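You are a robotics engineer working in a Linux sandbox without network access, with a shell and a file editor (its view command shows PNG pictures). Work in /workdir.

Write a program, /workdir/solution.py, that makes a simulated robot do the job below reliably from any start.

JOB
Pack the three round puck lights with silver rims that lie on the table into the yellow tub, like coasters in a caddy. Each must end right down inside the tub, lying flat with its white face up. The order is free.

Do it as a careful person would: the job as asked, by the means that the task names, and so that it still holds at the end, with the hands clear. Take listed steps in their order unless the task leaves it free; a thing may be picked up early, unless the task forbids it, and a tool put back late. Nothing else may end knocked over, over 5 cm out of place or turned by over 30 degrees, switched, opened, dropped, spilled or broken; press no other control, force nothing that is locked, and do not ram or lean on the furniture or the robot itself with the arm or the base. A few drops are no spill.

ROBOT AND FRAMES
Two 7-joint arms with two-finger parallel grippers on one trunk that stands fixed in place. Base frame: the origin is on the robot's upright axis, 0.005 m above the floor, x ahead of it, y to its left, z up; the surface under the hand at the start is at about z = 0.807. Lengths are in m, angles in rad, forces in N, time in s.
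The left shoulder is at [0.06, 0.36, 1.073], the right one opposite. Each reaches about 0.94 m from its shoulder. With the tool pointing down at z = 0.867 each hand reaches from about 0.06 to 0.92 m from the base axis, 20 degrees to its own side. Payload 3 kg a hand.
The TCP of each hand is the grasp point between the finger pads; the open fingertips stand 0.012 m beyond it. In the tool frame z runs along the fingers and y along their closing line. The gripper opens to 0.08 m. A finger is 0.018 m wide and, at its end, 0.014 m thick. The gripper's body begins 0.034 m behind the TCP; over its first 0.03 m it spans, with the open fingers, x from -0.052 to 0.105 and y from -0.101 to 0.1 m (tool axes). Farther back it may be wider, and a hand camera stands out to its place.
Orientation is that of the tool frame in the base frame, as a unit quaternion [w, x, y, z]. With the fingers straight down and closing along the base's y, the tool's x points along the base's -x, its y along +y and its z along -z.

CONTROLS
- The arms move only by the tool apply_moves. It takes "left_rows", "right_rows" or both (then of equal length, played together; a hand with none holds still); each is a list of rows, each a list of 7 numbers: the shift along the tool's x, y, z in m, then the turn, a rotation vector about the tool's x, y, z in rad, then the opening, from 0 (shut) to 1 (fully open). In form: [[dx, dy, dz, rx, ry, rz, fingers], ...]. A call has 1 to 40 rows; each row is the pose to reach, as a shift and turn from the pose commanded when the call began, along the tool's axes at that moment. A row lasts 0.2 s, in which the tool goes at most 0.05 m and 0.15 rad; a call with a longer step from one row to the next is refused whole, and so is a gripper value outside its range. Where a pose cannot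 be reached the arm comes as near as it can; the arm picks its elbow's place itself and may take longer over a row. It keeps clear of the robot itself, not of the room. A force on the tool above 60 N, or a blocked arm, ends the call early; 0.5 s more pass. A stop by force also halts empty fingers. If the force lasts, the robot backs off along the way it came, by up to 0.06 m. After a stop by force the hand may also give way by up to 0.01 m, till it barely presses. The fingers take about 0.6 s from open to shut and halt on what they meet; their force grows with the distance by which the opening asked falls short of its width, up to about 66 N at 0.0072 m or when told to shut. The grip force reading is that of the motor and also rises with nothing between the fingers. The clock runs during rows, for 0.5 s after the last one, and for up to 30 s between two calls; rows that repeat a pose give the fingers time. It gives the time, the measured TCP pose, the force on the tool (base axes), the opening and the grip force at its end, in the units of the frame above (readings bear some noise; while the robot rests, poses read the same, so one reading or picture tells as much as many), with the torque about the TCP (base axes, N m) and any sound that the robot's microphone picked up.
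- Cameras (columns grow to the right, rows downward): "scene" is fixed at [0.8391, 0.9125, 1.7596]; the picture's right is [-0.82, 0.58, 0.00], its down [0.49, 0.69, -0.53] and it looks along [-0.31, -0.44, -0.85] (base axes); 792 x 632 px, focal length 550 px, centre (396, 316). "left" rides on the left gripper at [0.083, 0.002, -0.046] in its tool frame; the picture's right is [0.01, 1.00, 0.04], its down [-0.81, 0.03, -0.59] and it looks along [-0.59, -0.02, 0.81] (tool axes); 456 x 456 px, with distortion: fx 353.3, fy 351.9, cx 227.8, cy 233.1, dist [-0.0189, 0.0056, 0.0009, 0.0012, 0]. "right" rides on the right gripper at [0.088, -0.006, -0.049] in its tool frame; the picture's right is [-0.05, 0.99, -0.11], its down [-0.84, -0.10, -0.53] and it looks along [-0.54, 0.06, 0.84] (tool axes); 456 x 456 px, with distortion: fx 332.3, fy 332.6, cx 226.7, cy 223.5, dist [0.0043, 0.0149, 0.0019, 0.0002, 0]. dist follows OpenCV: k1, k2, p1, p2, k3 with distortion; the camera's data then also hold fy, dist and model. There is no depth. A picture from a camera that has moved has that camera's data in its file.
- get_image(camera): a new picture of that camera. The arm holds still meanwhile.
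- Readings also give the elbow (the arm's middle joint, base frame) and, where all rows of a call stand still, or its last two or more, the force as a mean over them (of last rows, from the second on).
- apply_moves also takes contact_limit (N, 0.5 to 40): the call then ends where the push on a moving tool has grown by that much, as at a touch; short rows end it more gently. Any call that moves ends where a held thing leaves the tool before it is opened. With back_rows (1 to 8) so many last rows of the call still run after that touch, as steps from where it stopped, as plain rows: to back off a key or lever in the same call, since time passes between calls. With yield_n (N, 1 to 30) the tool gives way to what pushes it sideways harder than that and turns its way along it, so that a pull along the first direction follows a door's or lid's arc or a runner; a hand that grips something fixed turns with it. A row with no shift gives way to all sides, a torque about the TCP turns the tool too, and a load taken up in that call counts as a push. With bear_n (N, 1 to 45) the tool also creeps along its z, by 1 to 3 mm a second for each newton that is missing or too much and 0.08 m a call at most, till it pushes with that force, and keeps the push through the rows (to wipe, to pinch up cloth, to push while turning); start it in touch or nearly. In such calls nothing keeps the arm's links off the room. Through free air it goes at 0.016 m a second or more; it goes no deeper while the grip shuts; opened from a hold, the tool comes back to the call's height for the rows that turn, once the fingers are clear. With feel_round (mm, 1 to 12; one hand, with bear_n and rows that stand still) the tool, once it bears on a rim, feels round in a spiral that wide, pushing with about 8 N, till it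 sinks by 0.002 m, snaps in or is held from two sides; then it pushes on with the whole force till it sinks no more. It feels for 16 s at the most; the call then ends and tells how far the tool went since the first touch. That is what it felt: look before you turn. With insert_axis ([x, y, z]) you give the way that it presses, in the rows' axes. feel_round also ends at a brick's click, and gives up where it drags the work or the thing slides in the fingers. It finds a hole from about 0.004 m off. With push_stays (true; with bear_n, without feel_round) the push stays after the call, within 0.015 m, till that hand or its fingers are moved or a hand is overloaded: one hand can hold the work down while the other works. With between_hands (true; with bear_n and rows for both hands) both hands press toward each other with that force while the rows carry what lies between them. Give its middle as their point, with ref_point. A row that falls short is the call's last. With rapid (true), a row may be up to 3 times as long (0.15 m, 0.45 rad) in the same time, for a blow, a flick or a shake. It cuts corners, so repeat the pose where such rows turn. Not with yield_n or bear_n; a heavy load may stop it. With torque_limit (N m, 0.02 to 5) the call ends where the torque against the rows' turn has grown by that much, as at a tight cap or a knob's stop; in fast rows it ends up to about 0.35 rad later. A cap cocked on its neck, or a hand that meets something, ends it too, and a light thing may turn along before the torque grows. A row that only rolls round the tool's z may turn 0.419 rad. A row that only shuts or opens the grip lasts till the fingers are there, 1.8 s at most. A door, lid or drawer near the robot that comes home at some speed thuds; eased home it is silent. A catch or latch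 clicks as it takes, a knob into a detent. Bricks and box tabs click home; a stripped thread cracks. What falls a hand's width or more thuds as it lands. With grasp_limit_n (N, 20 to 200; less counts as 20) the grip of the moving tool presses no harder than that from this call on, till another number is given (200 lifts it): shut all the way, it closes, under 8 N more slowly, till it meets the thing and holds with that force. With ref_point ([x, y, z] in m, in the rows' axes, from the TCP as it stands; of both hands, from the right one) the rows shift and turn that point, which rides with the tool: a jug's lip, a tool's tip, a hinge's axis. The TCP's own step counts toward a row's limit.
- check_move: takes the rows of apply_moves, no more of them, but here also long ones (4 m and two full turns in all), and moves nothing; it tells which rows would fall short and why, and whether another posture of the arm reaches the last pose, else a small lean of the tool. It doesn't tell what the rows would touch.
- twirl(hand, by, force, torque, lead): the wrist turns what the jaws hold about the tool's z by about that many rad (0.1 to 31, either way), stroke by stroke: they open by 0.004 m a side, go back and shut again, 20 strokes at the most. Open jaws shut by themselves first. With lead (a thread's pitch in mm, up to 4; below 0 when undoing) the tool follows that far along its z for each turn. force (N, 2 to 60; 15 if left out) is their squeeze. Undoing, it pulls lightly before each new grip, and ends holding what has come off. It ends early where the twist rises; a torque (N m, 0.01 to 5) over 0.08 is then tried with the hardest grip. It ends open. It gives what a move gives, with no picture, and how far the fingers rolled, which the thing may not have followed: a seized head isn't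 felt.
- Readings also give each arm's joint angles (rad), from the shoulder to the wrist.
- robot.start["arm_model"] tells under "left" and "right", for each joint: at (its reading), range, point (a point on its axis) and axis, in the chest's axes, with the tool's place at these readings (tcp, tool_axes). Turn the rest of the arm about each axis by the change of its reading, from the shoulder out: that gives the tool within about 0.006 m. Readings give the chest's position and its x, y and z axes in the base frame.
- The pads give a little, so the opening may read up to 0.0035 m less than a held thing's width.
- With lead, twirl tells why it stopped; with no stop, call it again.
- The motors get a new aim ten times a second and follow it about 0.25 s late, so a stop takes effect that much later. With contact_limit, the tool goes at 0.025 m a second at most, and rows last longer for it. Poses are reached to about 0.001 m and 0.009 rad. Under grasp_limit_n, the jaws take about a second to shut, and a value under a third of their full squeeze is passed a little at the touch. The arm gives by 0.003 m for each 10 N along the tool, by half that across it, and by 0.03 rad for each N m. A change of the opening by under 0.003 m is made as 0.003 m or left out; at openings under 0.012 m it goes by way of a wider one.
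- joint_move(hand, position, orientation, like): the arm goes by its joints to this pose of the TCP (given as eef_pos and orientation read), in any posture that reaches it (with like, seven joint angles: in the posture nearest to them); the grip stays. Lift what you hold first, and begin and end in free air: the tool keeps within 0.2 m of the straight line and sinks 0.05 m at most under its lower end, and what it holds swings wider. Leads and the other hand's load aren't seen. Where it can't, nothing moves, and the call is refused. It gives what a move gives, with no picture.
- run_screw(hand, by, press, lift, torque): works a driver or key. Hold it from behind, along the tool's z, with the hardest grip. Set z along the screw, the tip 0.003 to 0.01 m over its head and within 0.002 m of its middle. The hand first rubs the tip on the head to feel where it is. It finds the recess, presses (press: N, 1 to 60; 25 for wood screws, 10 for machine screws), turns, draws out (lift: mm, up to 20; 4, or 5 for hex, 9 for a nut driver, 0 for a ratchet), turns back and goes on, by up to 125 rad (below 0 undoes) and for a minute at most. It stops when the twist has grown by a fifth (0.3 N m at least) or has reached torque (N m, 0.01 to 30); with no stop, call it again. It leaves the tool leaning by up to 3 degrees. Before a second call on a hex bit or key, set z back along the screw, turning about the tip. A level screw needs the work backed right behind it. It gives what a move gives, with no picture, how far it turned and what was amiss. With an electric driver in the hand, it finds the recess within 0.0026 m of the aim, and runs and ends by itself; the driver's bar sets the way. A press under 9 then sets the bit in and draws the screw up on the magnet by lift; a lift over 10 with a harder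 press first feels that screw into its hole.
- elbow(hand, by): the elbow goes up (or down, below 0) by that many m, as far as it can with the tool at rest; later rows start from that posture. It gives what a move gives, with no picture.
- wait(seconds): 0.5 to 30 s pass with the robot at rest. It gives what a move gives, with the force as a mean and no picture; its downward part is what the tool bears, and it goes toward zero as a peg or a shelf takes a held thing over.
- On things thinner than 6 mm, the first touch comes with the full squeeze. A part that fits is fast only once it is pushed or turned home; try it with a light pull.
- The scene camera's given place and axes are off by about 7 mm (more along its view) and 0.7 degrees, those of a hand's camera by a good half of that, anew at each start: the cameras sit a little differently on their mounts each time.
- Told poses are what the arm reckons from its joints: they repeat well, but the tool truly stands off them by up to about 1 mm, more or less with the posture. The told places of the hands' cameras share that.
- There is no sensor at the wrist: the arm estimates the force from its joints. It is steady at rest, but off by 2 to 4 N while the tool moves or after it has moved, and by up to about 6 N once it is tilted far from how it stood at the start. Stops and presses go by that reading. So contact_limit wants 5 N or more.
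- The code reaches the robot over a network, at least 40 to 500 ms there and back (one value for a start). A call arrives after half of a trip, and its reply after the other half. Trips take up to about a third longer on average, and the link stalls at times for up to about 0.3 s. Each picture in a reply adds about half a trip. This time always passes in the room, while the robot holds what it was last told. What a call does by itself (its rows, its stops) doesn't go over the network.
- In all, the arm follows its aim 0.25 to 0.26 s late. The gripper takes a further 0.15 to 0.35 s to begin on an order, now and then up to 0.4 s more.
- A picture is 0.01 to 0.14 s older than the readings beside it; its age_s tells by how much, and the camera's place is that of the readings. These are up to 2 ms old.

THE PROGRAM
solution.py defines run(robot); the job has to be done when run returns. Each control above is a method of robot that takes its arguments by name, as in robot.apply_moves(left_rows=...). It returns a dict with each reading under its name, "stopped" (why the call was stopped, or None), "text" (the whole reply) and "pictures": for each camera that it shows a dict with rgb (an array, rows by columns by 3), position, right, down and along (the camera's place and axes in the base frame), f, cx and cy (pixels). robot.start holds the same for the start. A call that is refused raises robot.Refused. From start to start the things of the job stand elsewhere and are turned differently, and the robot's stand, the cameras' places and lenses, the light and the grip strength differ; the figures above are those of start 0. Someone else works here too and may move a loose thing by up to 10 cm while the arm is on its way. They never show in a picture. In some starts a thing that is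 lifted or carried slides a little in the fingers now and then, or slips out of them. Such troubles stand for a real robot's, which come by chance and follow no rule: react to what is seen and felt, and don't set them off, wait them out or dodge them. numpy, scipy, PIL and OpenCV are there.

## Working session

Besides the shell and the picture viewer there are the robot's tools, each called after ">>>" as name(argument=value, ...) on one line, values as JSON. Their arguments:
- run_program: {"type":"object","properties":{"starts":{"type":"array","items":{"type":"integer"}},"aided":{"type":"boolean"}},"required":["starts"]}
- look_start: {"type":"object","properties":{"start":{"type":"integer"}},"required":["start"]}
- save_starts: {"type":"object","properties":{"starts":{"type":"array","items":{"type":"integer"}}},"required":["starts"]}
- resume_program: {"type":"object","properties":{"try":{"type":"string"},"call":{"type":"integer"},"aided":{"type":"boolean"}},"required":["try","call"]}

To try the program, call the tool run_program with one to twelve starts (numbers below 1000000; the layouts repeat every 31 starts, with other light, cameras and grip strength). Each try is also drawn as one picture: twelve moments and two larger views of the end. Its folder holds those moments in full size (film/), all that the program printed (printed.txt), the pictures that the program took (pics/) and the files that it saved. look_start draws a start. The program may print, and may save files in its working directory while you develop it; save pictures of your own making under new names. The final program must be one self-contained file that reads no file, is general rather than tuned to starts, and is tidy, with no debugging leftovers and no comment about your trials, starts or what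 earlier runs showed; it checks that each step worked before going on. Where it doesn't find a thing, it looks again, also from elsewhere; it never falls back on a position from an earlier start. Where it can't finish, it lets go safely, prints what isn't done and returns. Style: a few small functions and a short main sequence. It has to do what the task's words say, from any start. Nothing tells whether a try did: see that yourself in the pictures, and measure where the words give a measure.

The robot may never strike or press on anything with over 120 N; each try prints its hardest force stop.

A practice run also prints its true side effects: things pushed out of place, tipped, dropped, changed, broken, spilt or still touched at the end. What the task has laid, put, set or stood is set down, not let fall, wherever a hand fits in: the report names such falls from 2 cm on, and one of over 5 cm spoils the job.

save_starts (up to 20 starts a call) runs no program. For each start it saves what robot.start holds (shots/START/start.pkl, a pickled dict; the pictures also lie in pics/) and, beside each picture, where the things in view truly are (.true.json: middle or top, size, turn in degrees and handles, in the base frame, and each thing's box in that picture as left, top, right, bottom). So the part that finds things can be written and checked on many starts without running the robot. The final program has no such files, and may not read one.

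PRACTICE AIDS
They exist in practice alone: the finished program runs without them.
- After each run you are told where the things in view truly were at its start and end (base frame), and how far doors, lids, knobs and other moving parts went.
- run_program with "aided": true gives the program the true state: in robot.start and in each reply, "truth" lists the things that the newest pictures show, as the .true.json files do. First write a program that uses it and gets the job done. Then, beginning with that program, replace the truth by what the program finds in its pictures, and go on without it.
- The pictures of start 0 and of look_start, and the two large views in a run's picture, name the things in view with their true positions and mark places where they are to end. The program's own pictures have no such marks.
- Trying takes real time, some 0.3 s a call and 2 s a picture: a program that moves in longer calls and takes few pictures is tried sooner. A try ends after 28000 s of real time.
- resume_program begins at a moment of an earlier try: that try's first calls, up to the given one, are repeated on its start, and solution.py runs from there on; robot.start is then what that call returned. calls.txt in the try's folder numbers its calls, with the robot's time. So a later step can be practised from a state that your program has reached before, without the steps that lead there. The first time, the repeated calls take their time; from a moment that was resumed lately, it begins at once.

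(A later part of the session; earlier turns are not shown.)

```bash
cd /workdir && ls && wc -l main.py && sed -n 1,330p main.py
```

```text
brief.sh
debug_tail.py
exp_elbow.py
exp_flip.py
exp_rel.py
exp_rel2.py
exp_rel3.py
exp_rel4.py
exp_stand.py
exp_tilt.py
explib.py
face.pkl
faceset.py
fk.py
jstat.py
main.py
main_v1.py
main_v2.py
main_v3.py
main_v4a.py
main_v4b.py
main_v4c.py
main_v4d.py
mk.sh
mont.py
pics
relstat.py
rp.py
runs
seg.sh
shots
show.py
show2.py
solution.py
start0
story.py
t_chk.py
t_cost.py
t_count.py
t_count2.py
t_count3.py
t_count4.py
t_count5.py
t_crop.py
t_edge.py
t_face.py
t_face2.py
t_flip.py
t_flip2.py
t_front.py
t_h.py
t_held.py
t_map.py
t_mask.py
t_mouth.py
t_polar.py
t_q5.py
t_rel.py
t_roll.py
t_slid.py
t_slip.py
t_slip2.py
t_stackview.py
t_stand.py
t_still.py
t_td.py
t_tub.py
t_xy.py
tl.py
tubset.py
v
vis.py
1013 main.py
"""Pack the three puck lights, white face up, into the yellow tub.

The scene camera gives rough places, the hand cameras exact ones. Fingers that hold a puck
across its rim do not fit into the tub. So each puck is stood on its edge, pinched by its
faces, lowered onto the tub's floor or the stack, and laid over there.
A hand's pose is [x, y, z, yaw, lean, roll]; lean points the fingers ahead, roll to the left.
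"""
from contextlib import contextmanager, suppress
from copy import copy
from dataclasses import dataclass, replace
from functools import cached_property, partial
from itertools import product

import cv2
import numpy as np
from numpy.linalg import norm
from scipy import ndimage
from scipy.optimize import least_squares
from scipy.spatial.transform import Rotation

PUCKS = 3
ROUNDS = 24
TRIES = 6               # with a puck at one place
PUCK_HEIGHT = 0.37      # in puck radii
FACE_RADIUS = 0.81      # in puck radii
PUCK_RADIUS = 0.7       # in tub radii
TUB_HEIGHT = 1.42       # in tub radii
TUB_DEPTH = 1.33        # in tub radii
TABLE_DEPTH = 0.55      # before the cabinets, in table heights
CLUTTER_HEIGHT = 0.042  # loose things on the table are no taller
TRAVEL_HEIGHT = 0.115   # over the table
EASY_REACH = 0.23       # an upright hand works this far off the middle of its reach
TIP_GAP = 0.003         # between fingertips and table in a grip across the rim
PINCH = 0.008           # how far below a standing puck's top the TCP pinches it
STAND_LEAN = np.radians(26)
LAY_ROLL = np.radians(27)
UP = np.array([0, 0, 1.0, 0, 0, 0])
REST_YAW = np.radians(50)  # an idle arm points this far outward
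REST_POSTURE = [-REST_YAW, -0.9, 0, 2.6, 0, 1.4, 0]
FINGERS_DOWN = Rotation.from_euler("Y", np.pi)
TURNS = np.radians(np.arange(-100, 101, 10))     # yaws, from the line shoulder to target
SWEEP = np.radians(np.arange(0, 91, 15))         # a puck's way from flat to upright
FACINGS = np.radians(np.arange(-65, 65.1, 0.5))  # ways in which the cabinets may lie

# Wanted views: turn, lean, angle between the line of sight and the fingers, distance.
WIDE_VIEW = (0, 0, 30, 0.45)
FAR_VIEWS = [(-25, 0, 28, 0.36), (25, 0, 28, 0.36)]
NEAR_VIEWS = [(0, 20, 28, 0.30), (-40, 0, 36, 0.22), (40, 0, 20, 0.20), (0, -10, 25, 0.20)]
TUB_VIEWS = [(-70, -10, 26, 0.15), (0, -10, 20, 0.15), (70, -10, 26, 0.15)]

# The hand as balls (x, y, z, radius) in the tool frame.
FINGERS = [(0, s * y, z, r) for s in (-1, 1)
           for y, z, r in ((0.047, 0.005, 0.011), (0.051, -0.009, 0.012), (0.057, -0.024, 0.014))]
HAND = ([(0, y, -0.057, 0.026) for y in np.linspace(-0.08, 0.08, 9)]
        + [(0, y, -0.1, 0.036) for y in np.linspace(-0.07, 0.07, 5)]
        + [(0, 0, z, 0.052) for z in (-0.14, -0.2, -0.26)]
        + [(-0.032, 0, -0.055, 0.024), (0.092, 0, -0.062, 0.022), (0.06, 0, -0.09, 0.015)])


class Setback(Exception):
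    """A step did not work out."""


class Slip(Setback):
    """The puck has left the fingers."""


def ramp(x, low, high):
    return np.clip((x - low) / (high - low), 0, 1)


def unit(vectors):
    return vectors / norm(vectors, axis=-1, keepdims=True)


def ring(count):
    turn = np.arange(count) * 2 * np.pi / count
    return np.c_[np.cos(turn), np.sin(turn), np.zeros(count)]


def grid(centre, half, cell):
    """Level grid of points around centre."""
    x, y = (np.arange(-h, h, cell) for h in np.broadcast_to(half, 2))
    return np.stack(np.broadcast_arrays(x[:, None], y, 0.0), -1) + centre


def wrap(angles):
    return (angles + np.pi) % (2 * np.pi) - np.pi


def risk(gap, wanted, least, weight):
    """Cost of a gap: none while it is as wide as wanted, endless below the least."""
    return np.where(gap > least, weight * ramp(gap, wanted, least), np.inf)


def attitude(poses):
    return Rotation.from_euler("ZYX", poses[..., 3:] * [1, -1, 1]) * FINGERS_DOWN


def make_poses(places, yaw=0.0, lean=0.0, roll=0.0):
    return np.stack(np.broadcast_arrays(*np.moveaxis(places, -1, 0), yaw, lean, roll), -1)


def shifted(poses, ahead, left, up):
    cos, sin = np.cos(poses[..., 3]), np.sin(poses[..., 3])
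    return poses + make_poses(np.stack([cos * ahead - sin * left, sin * ahead + cos * left, up + 0 * cos], -1))


def drawn_back(poses, distance):
    """The poses moved back along the fingers."""
    return poses - make_poses(attitude(poses).apply([0, 0, distance]))


# ---------------------------------------------------------------- seeing

class Mount:
    """How far a camera sits off its told place and axes, and how well that is known."""

    def __init__(self):
        self.error = np.zeros(6)
        self.trust = np.diag(1 / np.repeat([0.003, 0.006], 3))


class Picture:
    """An undistorted picture. on_table is a point near which it shows the table's colour."""

    def __init__(self, data, mount, on_table):
        self.mount, self.on_table = mount, np.array(on_table)
        self.told_place = np.array(data["position"], float)
        self.told_axes = Rotation.from_matrix(np.c_[data["right"], data["down"], data["along"]])
        self.lens = np.array([[data["f"], 0, data["cx"]], [0, data.get("fy", data["f"]), data["cy"]], [0, 0, 1]])
        rgb = np.asarray(data["rgb"], np.float32)
        maps = cv2.initUndistortRectifyMap(self.lens, np.array(data.get("dist", [0] * 5), float), None,
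                                           self.lens, rgb.shape[1::-1], cv2.CV_32FC1)
        rgb = cv2.remap(rgb, *maps, cv2.INTER_LINEAR, borderMode=cv2.BORDER_REPLICATE)
        r, g, b = cv2.split(np.log(cv2.GaussianBlur(rgb, (0, 0), 1.0) + 8))
        self.red, self.yellow, self.light = r - g, g - b, (r + g + b) / 3

    def camera(self, error=None):
        error = self.mount.error if error is None else error
        return (self.told_place + self.told_axes.apply(error[:3]),
                (self.told_axes * Rotation.from_rotvec(error[3:])).as_matrix())

    def in_frame(self, origin, axes):
        """The same picture with its camera told in another frame."""
        other = copy(self)
        other.told_place, other.told_axes = axes.inv().apply(self.told_place - origin), axes.inv() * self.told_axes
        return other

    def project(self, points, error=None):
        place, axes = self.camera(error)
        seen = (points - place) @ axes @ self.lens.T
        return seen[..., :2] / np.maximum(seen[..., 2:], 1e-6)

    def sample(self, layer, points, outside=np.nan):
        u, v = np.moveaxis(self.project(points), -1, 0)
        return ndimage.map_coordinates(layer, [v, u], np.float32, order=1, cval=outside)

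    @cached_property
    def tint(self):
        """Redness and yellowness beyond the table's, which takes out the colour cast."""
        spots = grid(self.on_table, 0.8, 0.005).reshape(-1, 3)
        weights = (norm(spots - self.on_table, axis=1) ** 2 + 0.01) ** -3
        red, yellow = (self.sample(layer, spots, 0) for layer in (self.red, self.yellow))
        counts, reds, yellows = np.histogram2d(red, yellow, 40, [[0.1, 0.5], [0.2, 0.7]], weights=weights)
        i, j = ndimage.maximum_position(ndimage.gaussian_filter(counts, 2.5, mode="constant"))
        return self.red - float(reds[i:i + 2].mean()), self.yellow - float(yellows[j:j + 2].mean())

    @cached_property
    def bare(self):
        """Where bare table shows. Shiny sides mirror it, so edges beside a thing count to the thing."""
        red, yellow = (cv2.GaussianBlur(layer, (0, 0), 1.0) for layer in self.tint)
        warm, hue = red + yellow, 1.4 * red - 0.8 * yellow
        odd = ndimage.binary_opening(np.hypot(warm / np.where(warm > 0, 0.26, 0.2), hue / 0.13) > 1, iterations=3)
        edges = np.hypot(*np.gradient(cv2.GaussianBlur(cv2.medianBlur(self.light, 5), (0, 0), 1.0))) > 0.045
        things = odd | edges & ndimage.binary_dilation(odd, iterations=18)
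        return ~(things | ndimage.binary_closing(things, iterations=4))

    def line_votes(self):
        """For each of FACINGS, how much long straight edge runs level and square to it."""
        grey = np.clip((self.light - 2) * 70, 0, 255).astype(np.uint8)
        ends = cv2.createLineSegmentDetector().detect(grey)[0].reshape(-1, 2, 2)
        rays = np.insert(ends, 2, 1, axis=2) @ np.linalg.inv(self.lens).T @ self.camera()[1].T
        x, y, _ = np.cross(rays[:, 0], rays[:, 1]).T
        lengths = np.maximum(norm(ends[:, 0] - ends[:, 1], axis=1) - 30, 0)
        return np.exp(-(np.sin(FACINGS[:, None] - np.arctan2(y, x)) / 0.04) ** 2) @ lengths


@dataclass
class Kind:
    """How a round thing shows: its mask in a picture, its radii and how much of its outline counts."""
    name: str
    mask: callable
    radii: tuple
    far_side_only: bool
    least_score: float
    noise: float


PUCK = Kind("puck", lambda p: ramp(-sum(p.tint), 0.08, 0.3), (0.027, 0.042), False, 0.6, 0.0003)
FACE = Kind("white face", lambda p: 2 * p.light, (0.022, 0.034), False, 0.75, 0.0003)
TUB = Kind("tub", lambda p: ramp(p.tint[1], 0.12, 0.5), (0.034, 0.066), True, 0.35, 0.0007)
HALF_HIDDEN_TUB = Kind("tub", lambda p: ramp(p.tint[1], 0.08, 0.3), (0.034, 0.066), True, 0.25, 0.002)
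ROUGH_TUB = Kind("tub", lambda p: ramp(p.yellow, 0.65, 1.0), (0.036, 0.062), True, 0.2, 0.01)


@dataclass
class Disc:
    """A level circle: a puck's top or the tub's rim."""
    centre: np.ndarray
    radius: float
    score: float = 1.0


def find_discs(picture, kind, around, half, cell=0.002):
    """Circles of this kind on the level plane through around, the most complete first."""
    spots = grid(around, half, cell)
    flat = picture.sample(kind.mask(picture), spots)
    gx, gy = (np.nan_to_num(ndimage.gaussian_filter(flat, 1.0, order, truncate=2.5)) for order in ((1, 0), (0, 1)))
    size = np.hypot(gx, gy) + 1e-6
    strength = np.minimum(size / 0.25, 1)
    if kind.far_side_only:
        away = unit(spots[..., :2] - picture.told_place[:2])
        strength *= (gx * away[..., 0] + gy * away[..., 1]) / size < 0.5
    ways = ring(32)[:, :2].astype(np.float32)
    edges = [strength * ramp(-(gx * x + gy * y) / size, 0.88, 0.97) for x, y in ways]
    radii = np.arange(*kind.radii, cell / 2)
    scores = np.array([sum(np.roll(edge, -np.rint(way * r / cell).astype(int), (0, 1))
                           for edge, way in zip(edges, ways)) for r in radii]) / len(ways)
    best = scores.max(0)
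    peaks = np.argwhere((best > 0.2) & (best == ndimage.maximum_filter(best, int(0.08 / cell))))
    discs = [Disc(spots[i, j], radii[scores[:, i, j].argmax()], best[i, j]) for i, j in peaks]
    return sorted(discs, key=lambda disc: -disc.score)


def trace(picture, kind, disc, slack=0.005):
    """The disc fitted closely to its outline in the picture."""
    ways = ring(96)
    if kind.far_side_only:
        ways = ways[ways[:, :2] @ unit(disc.centre[:2] - picture.told_place[:2]) > -0.4]
    radii = disc.radius + np.arange(-slack, slack + 0.0001, 0.0002)
    spokes = disc.centre + ways[:, None] * radii[:, None]
    drop = np.nan_to_num(-ndimage.gaussian_filter1d(picture.sample(kind.mask(picture), spokes), 3, order=1))
    outline = spokes[np.arange(len(ways)), drop.argmax(1), :2][drop.max(1) >= 0.4 * drop.max()]
    fit = least_squares(lambda c: norm(outline - c[:2], axis=1) - c[2], [*disc.centre[:2], disc.radius],
                        loss="cauchy", f_scale=0.0007)
    return Disc(np.r_[fit.x[:2], disc.centre[2]], fit.x[2], disc.score)


def by_face(picture, puck):
    """A lying puck by its white face, where that shows well: its rim may mirror the table's colour."""
    kind = replace(FACE, radii=puck.radius * np.array([0.77, 0.89]))
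    for face in find_discs(picture, kind, puck.centre, 0.04, 0.001):
        if face.score > 0.85:
            face = trace(picture, kind, face, 0.0025)
            return Disc(face.centre, face.radius / FACE_RADIUS)
    return puck


def spot(picture, kind, around, within=0.16):
    """The disc of this kind nearest to a place, taken to lie at that height."""
    discs = [d for d in find_discs(picture, kind, around, within + 0.06)
             if d.score > kind.least_score and norm(d.centre - around) < within]
    if not discs:
        raise Setback(f"no {kind.name} is seen near {np.round(around, 2)}")
    disc = trace(picture, kind, min(discs, key=lambda d: norm(d.centre - around) - 0.3 * d.score))
    return by_face(picture, disc) if kind is PUCK else disc


def spot_face(picture, puck, facing):
    """The puck as it stands on edge near its place, and the yaw near facing in which its white face looks."""
    kind = replace(FACE, radii=FACE_RADIUS * puck.radius + np.array([-0.002, 0.002]))
    found = []
    for turn, depth in product(np.linspace(-0.75, 0.75, 7), np.linspace(-0.12, 0.12, 17)):
        axes = Rotation.from_euler("ZY", [facing + turn, np.pi / 2])
        plane = puck.centre + axes.apply([0, 0, depth + PUCK_HEIGHT * puck.radius / 2])
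        for face in find_discs(picture.in_frame(plane, axes), kind, np.zeros(3), (0.046, 0.16)):
            if face.score > kind.least_score and abs(face.centre[0]) < 0.01:
                found.append((face.score - np.hypot(depth, face.centre[1]) - 0.2 * abs(turn), turn, plane, axes, face))
    if not found:
        raise Setback("no standing puck is seen")
    _, turn, plane, axes, face = max(found, key=lambda entry: entry[0])
    eye = picture.camera()[0]
    ray = plane + axes.apply(trace(picture.in_frame(plane, axes), kind, face).centre) - eye
    middle = eye + ray * (plane[2] - eye[2]) / ray[2] - axes.apply([0, 0, PUCK_HEIGHT * puck.radius / 2])
    return Disc(middle, puck.radius, face.score), facing + turn


def triangulate(pictures, discs, kind):
    """One disc from its sightings by one hand camera; also refines that camera's mount."""
    mount, guess = pictures[0].mount, discs[-1].centre
    pixels = [p.project(d.centre) for p, d in zip(pictures, discs)]
    weights = [norm(guess - p.told_place) / p.lens[0, 0] / kind.noise for p in pictures]

    def misses(x):
        rays = [(p.project(x[:3], x[3:]) - pixel) * w for p, pixel, w in zip(pictures, pixels, weights)]
        return np.concatenate([*rays, mount.trust @ (x[3:] - mount.error), (x[:3] - guess) / 0.1])

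    fit = least_squares(misses, np.r_[guess, mount.error], x_scale=0.001, loss="soft_l1")
    if fit.cost > 18:
        raise Setback(f"the views of the {kind.name} disagree")
    spread = np.linalg.inv(fit.jac.T @ fit.jac)[3:, 3:]
    mount.error, mount.trust = fit.x[3:], np.linalg.cholesky(np.linalg.inv(spread)).T
    heights = [p.camera()[0][2] for p in pictures]
    radii = [d.radius * (h - fit.x[2]) / (h - d.centre[2]) for h, d in zip(heights, discs)]
    return Disc(fit.x[:3], np.median(radii))


def stack_height(pictures, tub):
    """How many pucks high the top one lies in the tub; 0 unless its whole outline shows level."""
    radius = PUCK_RADIUS * tub.radius
    counts = np.arange(0.3, 3.8, 0.1)
    fits = []
    for count in counts:
        depth = TUB_DEPTH * tub.radius - count * PUCK_HEIGHT * radius
        middles = grid(tub.centre - [0, 0, depth], 0.013, 0.0008).reshape(-1, 1, 3)
        steps = [p.sample(p.light, middles + (radius - 0.002) * ring(32), 0)
                 - p.sample(p.light, middles + radius * ring(32), 0) for p in pictures]
        fits.append(ramp(np.array(steps), 0.03, 0.2).mean((0, 2)).max())
    return counts[np.array(fits) > max(fits) - 0.03].mean() if max(fits) > 0.78 else 0.0


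# ---------------------------------------------------------------- the workplace

class Bench:
    """What is known of the workplace: the table's height, the tub and the cabinets' front."""

    def __init__(self, height):
        self.height = height
        self.tub = None
```

```bash
cd /workdir && sed -n 330,700p main.py
```

```text
        self.tub = None
        self.ahead, self.front = np.array([1.0, 0, 0]), 2.0
        self.mishaps, self.snags = [], []

    def under(self, point):
        return np.r_[point[:2], self.height]

    @contextmanager
    def minding(self, puck):
        """Note the puck's place if what follows goes wrong; a slip is not that place's fault."""
        try:
            yield
        except Setback as setback:
            self.mishaps.append(puck)
            if not isinstance(setback, Slip):
                self.snags.append(puck.centre)
            raise

    def trouble(self, places):
        """How often there was a snag with a puck near these places."""
        return sum(norm((places - snag)[..., :2], axis=-1) < 0.06 for snag in self.snags)

    def find_cabinets(self, pictures):
        """Their front runs with the drawers' and the table's edges, where the bare table ends."""
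        facing = FACINGS[sum(picture.line_votes() for picture in pictures).argmax()]
        self.ahead = np.array([np.cos(facing), np.sin(facing), 0])
        spots = grid([0.7, 0, self.height], (0.6, 1.2), 0.005)
        seen = np.max([p.sample(p.bare.astype(np.float32), spots, -1) for p in pictures], 0)
        table = ndimage.binary_opening(seen > 0.5, iterations=5)
        covered = ndimage.binary_opening(abs(seen) < 0.5, iterations=8)
        onward = np.dstack(np.gradient(ndimage.gaussian_filter(covered.astype(float), 3))) + 1e-9
        border = covered & ndimage.binary_dilation(table, iterations=2) & (unit(onward) @ self.ahead[:2] > 0.9)
        depths = spots[border] @ self.ahead
        if len(depths) > 20:
            close = abs(depths - depths[:, None]) < 0.05
            self.front = np.percentile(depths[close[close.sum(1).argmax()]], 35)

    def brink(self, places):
        """How near places are to the table's open edge, from 0 (well inside) to 1."""
        return ramp(self.front - places[:, :3] @ self.ahead - TABLE_DEPTH * self.height, -0.15, 0)

    def risk(self, centres, radii):
        """Cost of balls by their nearness to the tub and to the cabinets, whose drawers may be ajar."""
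        cost = risk(self.front - centres @ self.ahead - radii, 0.075, 0.01, 8)
        if self.tub:
            off = centres - self.tub.centre
            beside = np.maximum(norm(off[..., :2], axis=-1) - self.tub.radius, 0)
            cost += risk(np.hypot(beside, np.maximum(off[..., 2], 0)) - radii, 0.02, 0.003, 3)
        return cost


class Clutter:
    """The low things around a puck: space counts as free where some picture shows table through it."""

    def __init__(self, bench, pictures, puck):
        self.top = bench.height + CLUTTER_HEIGHT
        self.views = []
        rim = puck.centre + ring(32) * (puck.radius + 0.004)
        body = np.r_[rim, rim - [0, 0, PUCK_HEIGHT * puck.radius]]
        for picture in pictures:
            bare = picture.bare.astype(np.uint8)
            cv2.fillConvexPoly(bare, cv2.convexHull(picture.project(body).round().astype(np.int32)), 1)
            self.views.append((picture, ndimage.distance_transform_edt(np.pad(bare, 1))[1:-1, 1:-1]))

    def risk(self, centres, radii):
        """Cost of balls by how near their parts below the tallest things come to what is not free."""
        over = np.maximum(centres[..., 2] - self.top, 0)
        centres = centres - over[..., None] * UP[:3]
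        gaps = [picture.sample(pixels, centres, 0) * norm(centres - picture.told_place, axis=-1) / picture.lens[0, 0]
                for picture, pixels in self.views]
        caps = np.sqrt(np.maximum(radii ** 2 - over ** 2, 0))
        return np.where(caps > 0, risk(np.max(gaps, 0) - caps, 0.01, -0.002, 2.5), 0)


# ---------------------------------------------------------------- moving

class Arm:
    def __init__(self, robot, side, bench):
        self.robot, self.side, self.bench = robot, side, bench
        self.reply, self.fingers, self.mount = robot.start, 1.0, Mount()
        self.held = self.hanging = 0.0  # width of the held thing, and how far it hangs down
        model = robot.start["arm_model"][side]
        joints = np.array(model["point"])
        self.shoulder = joints[0] + robot.start["chest position"]
        self.span = norm(joints[3] - joints[0]) + norm(joints[4] - joints[3])
        tool = (joints[4] - model["tcp"]) @ np.transpose(model["tool_axes"])
        self.wrist_aside, self.wrist_back = norm(tool[:2]), -tool[2]
        self.eye = self.axes.inv().apply(robot.start["pictures"][side]["position"] - self.pose[:3])
        self.home = shifted(make_poses(bench.under(self.shoulder), np.sign(self.shoulder[1]) * REST_YAW), 0.28, 0, 0.3)

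    @property
    def axes(self):
        return Rotation.from_quat(np.roll(self.reply[self.side + "_orientation"], -1))

    @property
    def pose(self):
        return np.r_[self.reply[self.side + "_eef_pos"], (self.axes * FINGERS_DOWN).as_euler("ZYX") * [1, -1, 1]]

    @property
    def twist(self):
        """How far upper arm or forearm has rolled round toward its stops."""
        return np.abs(self.reply[self.side + "_joint angles"][2:5:2]).max()

    @property
    def parked(self):
        return norm(self.pose - self.home) < 0.03 and self.twist < 0.3

    def heading(self, point):
        return np.arctan2(point[..., 1] - self.shoulder[1], point[..., 0] - self.shoulder[0])

    def effort(self, places):
        """How far places lie off the middle of the arm's reach."""
        return abs(norm((places - self.shoulder)[..., :2], axis=-1) - 0.55)

    def wrist(self, poses):
        along = attitude(poses).apply([0, 0, 1])
        inward = self.shoulder - poses[:, :3]
        inward = unit(inward - along * np.sum(inward * along, 1, keepdims=True))
        return poses[:, :3] - self.wrist_back * along + self.wrist_aside * inward

    def strain(self, poses):
        """Cost of poses by how nearly they stretch, fold or twist the arm, or meet the other shoulder."""
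        own, other = (norm(self.wrist(poses) - self.shoulder * [1, side, 1], axis=1) for side in (1, -1))
        tail = norm((drawn_back(poses, 0.26)[:, :3] - self.shoulder * [1, -1, 1])[:, :2], axis=1)
        slack = np.min([self.span - 0.005 - own, own - 0.215, other - 0.26, tail - 0.175], 0)
        return risk(slack, 0.03, 0, 2) + risk(np.pi - abs(poses[:, 3]), 0.3, 0.15, 1)

    def risk(self, poses, obstacles, balls=HAND + FINGERS):
        """Cost of poses by how near they bring hand and forearm to the obstacles."""
        balls = np.array(balls)
        hand = poses[:, None, :3] + np.einsum("pij,bj->pbi", attitude(poses).as_matrix(), balls[:, :3])
        wrist = self.wrist(poses)[:, None]
        forearm = wrist + unit(self.shoulder + [0, 0, 0.2] - wrist) * np.array([[0], [0.07], [0.14], [0.21]])
        return obstacles.risk(np.hstack([hand, forearm]), np.r_[balls[:, 3], [0.06] * 4]).max(1)

    def rows(self, poses):
        back = self.axes.inv()
        rows = np.c_[back.apply(poses[:, :3] - self.pose[:3]), (back * attitude(poses)).as_rotvec()]
        return {self.side + "_rows": [[*row, self.fingers] for row in rows.tolist()]}

    def reaches(self, poses):
        return "fall short" not in self.robot.check_move(**self.rows(poses))["text"]

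    def call(self, control, **arguments):
        """Use one of the robot's controls; tells why it stopped early, if it did."""
        try:
            self.reply = control(**arguments)
        except self.robot.Refused as refusal:
            raise Setback(refusal) from refusal
        if self.reply[self.side + "_opening"] < self.held / 2 or "left the tool" in str(self.reply["stopped"]):
            self.held = 0.0
            raise Slip("the puck slipped out of the fingers")
        return self.reply["stopped"]

    def follow(self, poses, step=0.035, **options):
        """Go through the poses; tells whether the robot stopped on the way."""
        poses = np.vstack([self.pose, poses])
        steps = np.diff(poses, axis=0)
        time = np.r_[0, np.cumsum(np.maximum(norm(steps[:, :3], axis=1) / step, norm(steps[:, 3:], axis=1) / 0.13))]
        ticks = np.linspace(0, time[-1], int(time[-1]) + 2)[1:]
        poses = np.transpose([np.interp(ticks, time, column) for column in poses.T])
        most = 40 if norm(steps[:, 3:], axis=1).sum() < 3 else 23  # a call cannot turn beyond half a turn
        parts = np.array_split(poses, (len(poses) - 1) // most + 1)
        return any(self.call(self.robot.apply_moves, **self.rows(part), **options) for part in parts)

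    def move(self, poses, **options):
        if self.follow(poses, **options):
            raise Setback(self.reply["stopped"])
        miss = self.pose - np.atleast_2d(poses)[-1]
        if norm(miss[:3]) > 0.008 or norm(np.sin(miss[3:])) > 0.05:
            raise Setback(f"the {self.side} hand fell short")

    def creep(self, poses):
        """Move slowly, and give up on meeting anything."""
        self.move(poses, step=0.01, contact_limit=10)

    def touch_down(self, pose, play=0.012):
        """Lower the hand to a light touch, which has to come about at the pose."""
        touched = self.follow(pose + np.outer([play, -play - 0.003], UP), step=0.0014, contact_limit=6)
        if not touched or self.pose[2] > pose[2] + play:
            raise Setback("the touch did not come at the expected height")

    def grip(self, fingers):
        self.fingers, self.held = fingers, 0.0
        self.call(self.robot.apply_moves, **self.rows(np.tile(self.pose, (2, 1))))

    def grasp(self, width):
        """Shut the fingers; tells whether a thing of that width is between them."""
        self.grip(0.0)
        if abs(self.reply[self.side + "_opening"] + 0.002 - width) < 0.003 + 0.1 * width:
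            self.held = width
        return self.held > 0

    def look(self, at):
        reply = self.robot.get_image(camera=self.side)
        return Picture(reply["pictures"][self.side], self.mount, self.bench.under(at))

    def route(self, goal):
        """A way to the goal that bows away from the cabinets as far as the turning hand needs."""
        share = np.linspace(0, 1, 17)[:, None]
        line = self.pose + (goal - self.pose) * np.c_[share, share, share, ramp(share, 0.15, 0.85).repeat(3, 1)]
        ways = []
        for bow in (0, 0.04, 0.08, 0.14):
            out = (line[:, :3] - bow * np.sin(np.pi * share) * self.bench.ahead - self.shoulder)[:, :2]
            far = norm(out, axis=1, keepdims=True)
            way = np.c_[self.shoulder[:2] + out / far * np.maximum(far, min(0.32, far[0, 0], far[-1, 0])), line[:, 2:]]
            ways.append((self.risk(way, self.bench).clip(0, 20).sum() + 10 * bow, way[1:]))
        return min(ways, key=lambda way: way[0])[1]

    def above(self, pose):
        """The pose raised to travel height and drawn back from the cabinets."""
        raised = np.r_[pose[:2], max(pose[2], self.bench.height + TRAVEL_HEIGHT + self.hanging), pose[3:]]
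        options = raised - np.outer(np.arange(0, 0.09, 0.01), make_poses(self.bench.ahead))
        costs = self.risk(options, self.bench) + self.strain(options).clip(0, 4)
        return options[np.argmin(costs + (8 if self.held else 0) * self.bench.brink(options))]

    def raise_elbow(self):
        """An elbow that stands off to the side would twist the arm on a long way."""
        if abs(np.sin(self.reply[self.side + "_joint angles"][1:3]).prod()) > 0.2:
            self.call(self.robot.elbow, hand=self.side, by=0.3)

    def go_above_first(self, poses, sequel):
        """Travel to above the first pose that is in reach along with its sequel; gives it or None."""
        self.raise_elbow()
        for pose in poses:
            way = self.route(self.above(pose))
            if self.reaches(np.vstack([way, pose, sequel(pose)])):
                self.move(way)
                return pose

    def go_above_best(self, poses, costs, sequel=lambda pose: pose):
        """Travel to above a cheap pose and give it. An empty arm in a bad posture sets out anew from home."""
        poses = poses[np.argsort(costs)[:min(25, np.isfinite(costs).sum())]]
        pose = self.go_above_first(poses if self.held else poses[:4], sequel)
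        if len(poses) and not self.held and (pose is None or self.twist > np.pi / 2):
            self.park()
            pose = self.go_above_first(poses, sequel)
        if pose is None:
            raise Setback(f"the {self.side} hand finds no clear pose")
        return pose

    def rise(self):
        goal = self.above(self.pose)
        if goal[2] > self.pose[2] + 0.005:
            self.move([self.pose + 0.35 * (goal - self.pose) * UP, goal], step=0.025)

    def let_go(self):
        if self.fingers < 1:
            self.grip(1.0)
        with suppress(Setback):
            self.rise()
            if self.pose[4] < -STAND_LEAN:  # turning a hand that leans so far back would twist the arm
                self.move(np.r_[self.pose[:4], 0, 0])

    def park(self):
        """Go home; by the joints if the arm gets stuck on the way or arrives twisted."""
        if self.parked:
            return
        try:
            self.raise_elbow()
            self.move(self.route(self.home))
            self.raise_elbow()
        except Setback:
            self.follow(np.r_[self.pose[:2], self.home[2], self.pose[3:]])
        if not self.parked:
            self.call(self.robot.joint_move, hand=self.side, position=self.home[:3].tolist(),
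                      orientation=np.roll(attitude(self.home).as_quat(), 1).tolist(), like=REST_POSTURE)
        if not self.parked:
            raise Setback(f"the {self.side} arm does not get out of the way")


def use(arms, place, then=None):
    """The arm that best reaches the place and, if possible, the next one; the other arm makes way."""
    def effort(arm):
        later = 0 if then is None else min(arm.effort(then), EASY_REACH)
        return max(arm.effort(place), later) + 0.05 * arm.effort(place)

    arm, other = sorted(arms, key=effort)
    other.park()
    return arm


# ---------------------------------------------------------------- finding

def view(arm, target, turn, lean, sight, distance):
    """A picture of the target from the clear pose nearest to the wanted view."""
    options = np.array(list(product(TURNS, np.radians([-10, 0, 10, 20, 30]), distance + np.arange(5) * 0.04)))
    poses = make_poses(target, arm.heading(target) + options[:, 0], options[:, 1])
    line = np.array([-np.sin(np.radians(sight)), 0, np.cos(np.radians(sight))])
    poses[:, :3] -= attitude(poses).apply(arm.eye + options[:, 2:] * line)
    costs = abs(options - [np.radians(turn), np.radians(lean), distance]) @ [1.5, 1.5, 5]
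    costs += arm.strain(poses) + 3 * arm.risk(poses, arm.bench)
    arm.go_above_best(poses, np.where(poses[:, 2] > arm.bench.height + TRAVEL_HEIGHT, costs, np.inf))
    return arm.look(target)


def survey(arm, kind, guess, views):
    """Locate a disc from several sides; gives it and the pictures."""
    pictures, discs = [], []
    for wanted in views:
        pictures.append(view(arm, guess, *wanted))
        discs.append(spot(pictures[-1], kind, guess))
        guess = discs[-1].centre
    return triangulate(pictures, discs, kind), pictures


def sightings(arms, kind, height):
    """Places where such a disc may be: by the scene camera, then by hand cameras all along the table."""
    bench = arms[0].bench
    middle = bench.under(bench.tub.centre if bench.tub else [0.6, 0])
    lift = np.array([0, 0, height])
    for arm in arms:
        arm.park()
    picture = Picture(arms[0].robot.get_image(camera="scene")["pictures"]["scene"], Mount(), middle)
    discs = find_discs(picture, kind, bench.under([0.6, 0]) + lift, (0.5, 1.15), 0.003)
    yield from sorted((disc.centre for disc in discs[:6] if disc.score > 0.6 * kind.least_score), key=bench.trouble)
    middle += bench.ahead * (min(bench.front, 0.95) - 0.25 - middle @ bench.ahead)
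    for aside in (0, 0.3, 0.6, -0.3, -0.6):
        place = middle + aside * np.cross([0, 0, 1], bench.ahead)
        with suppress(Setback):
            discs = find_discs(view(use(arms, place), place, *WIDE_VIEW), kind, place + lift, 0.4, 0.003)
            yield from (disc.centre for disc in discs if disc.score > 0.8 * kind.least_score)


def find_tub(arms, bench):
    """Locate the tub, and with it the table's height and the cabinets."""
    for guess in sightings(arms, ROUGH_TUB, 0.07):
        seen = [Picture(a.robot.start["pictures"][a.side], a.mount, bench.under(guess)) for a in arms]
        bench.find_cabinets(seen)
        with suppress(Setback):
            arm = use(arms, guess)
            for views in (FAR_VIEWS, NEAR_VIEWS):
                tub, pictures = survey(arm, TUB, guess, views)
                guess, bench.height = tub.centre, tub.centre[2] - TUB_HEIGHT * tub.radius
                seen += pictures
                bench.find_cabinets(seen)
            return tub
    raise Setback("the tub is not found")


def find_puck(arms, bench):
    """A puck that lies outside the tub, with the arm to take it and pictures of it; or None."""
    for guess in sightings(arms, PUCK, 0.012):
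        if norm((guess - bench.tub.centre)[:2]) > 1.3 * bench.tub.radius and bench.trouble(guess) < TRIES:
            with suppress(Setback):
                arm = use(arms, guess, bench.tub.centre)
                return arm, *survey(arm, PUCK, guess, NEAR_VIEWS)


def count_packed(arms, bench):
    """Look into the tub, wherever it stands now; gives the height of the stack in pucks."""
    guess = (bench.tub or find_tub(arms, bench)).centre
    bench.tub = None
    bench.tub, pictures = survey(use(arms, guess), TUB, guess, TUB_VIEWS)
    return stack_height(pictures, bench.tub)


# ---------------------------------------------------------------- handling

def tip_depth(lean):
    """How far the fingertips reach below the TCP."""
    return 0.0125 * np.cos(lean) + 0.009 * abs(np.sin(lean))


def poses_at(arm, point, leans):
    """Poses with the fingertips at the point, and their costs: upright and unturned ones are cheapest."""
    turn, lean = np.array(list(product(TURNS, np.radians(leans)))).T
    poses = make_poses(point, arm.heading(point) + turn, lean) + np.outer(tip_depth(lean), UP)
    return poses, arm.strain(poses) + 2 * abs(lean) + 0.3 * abs(turn)
```

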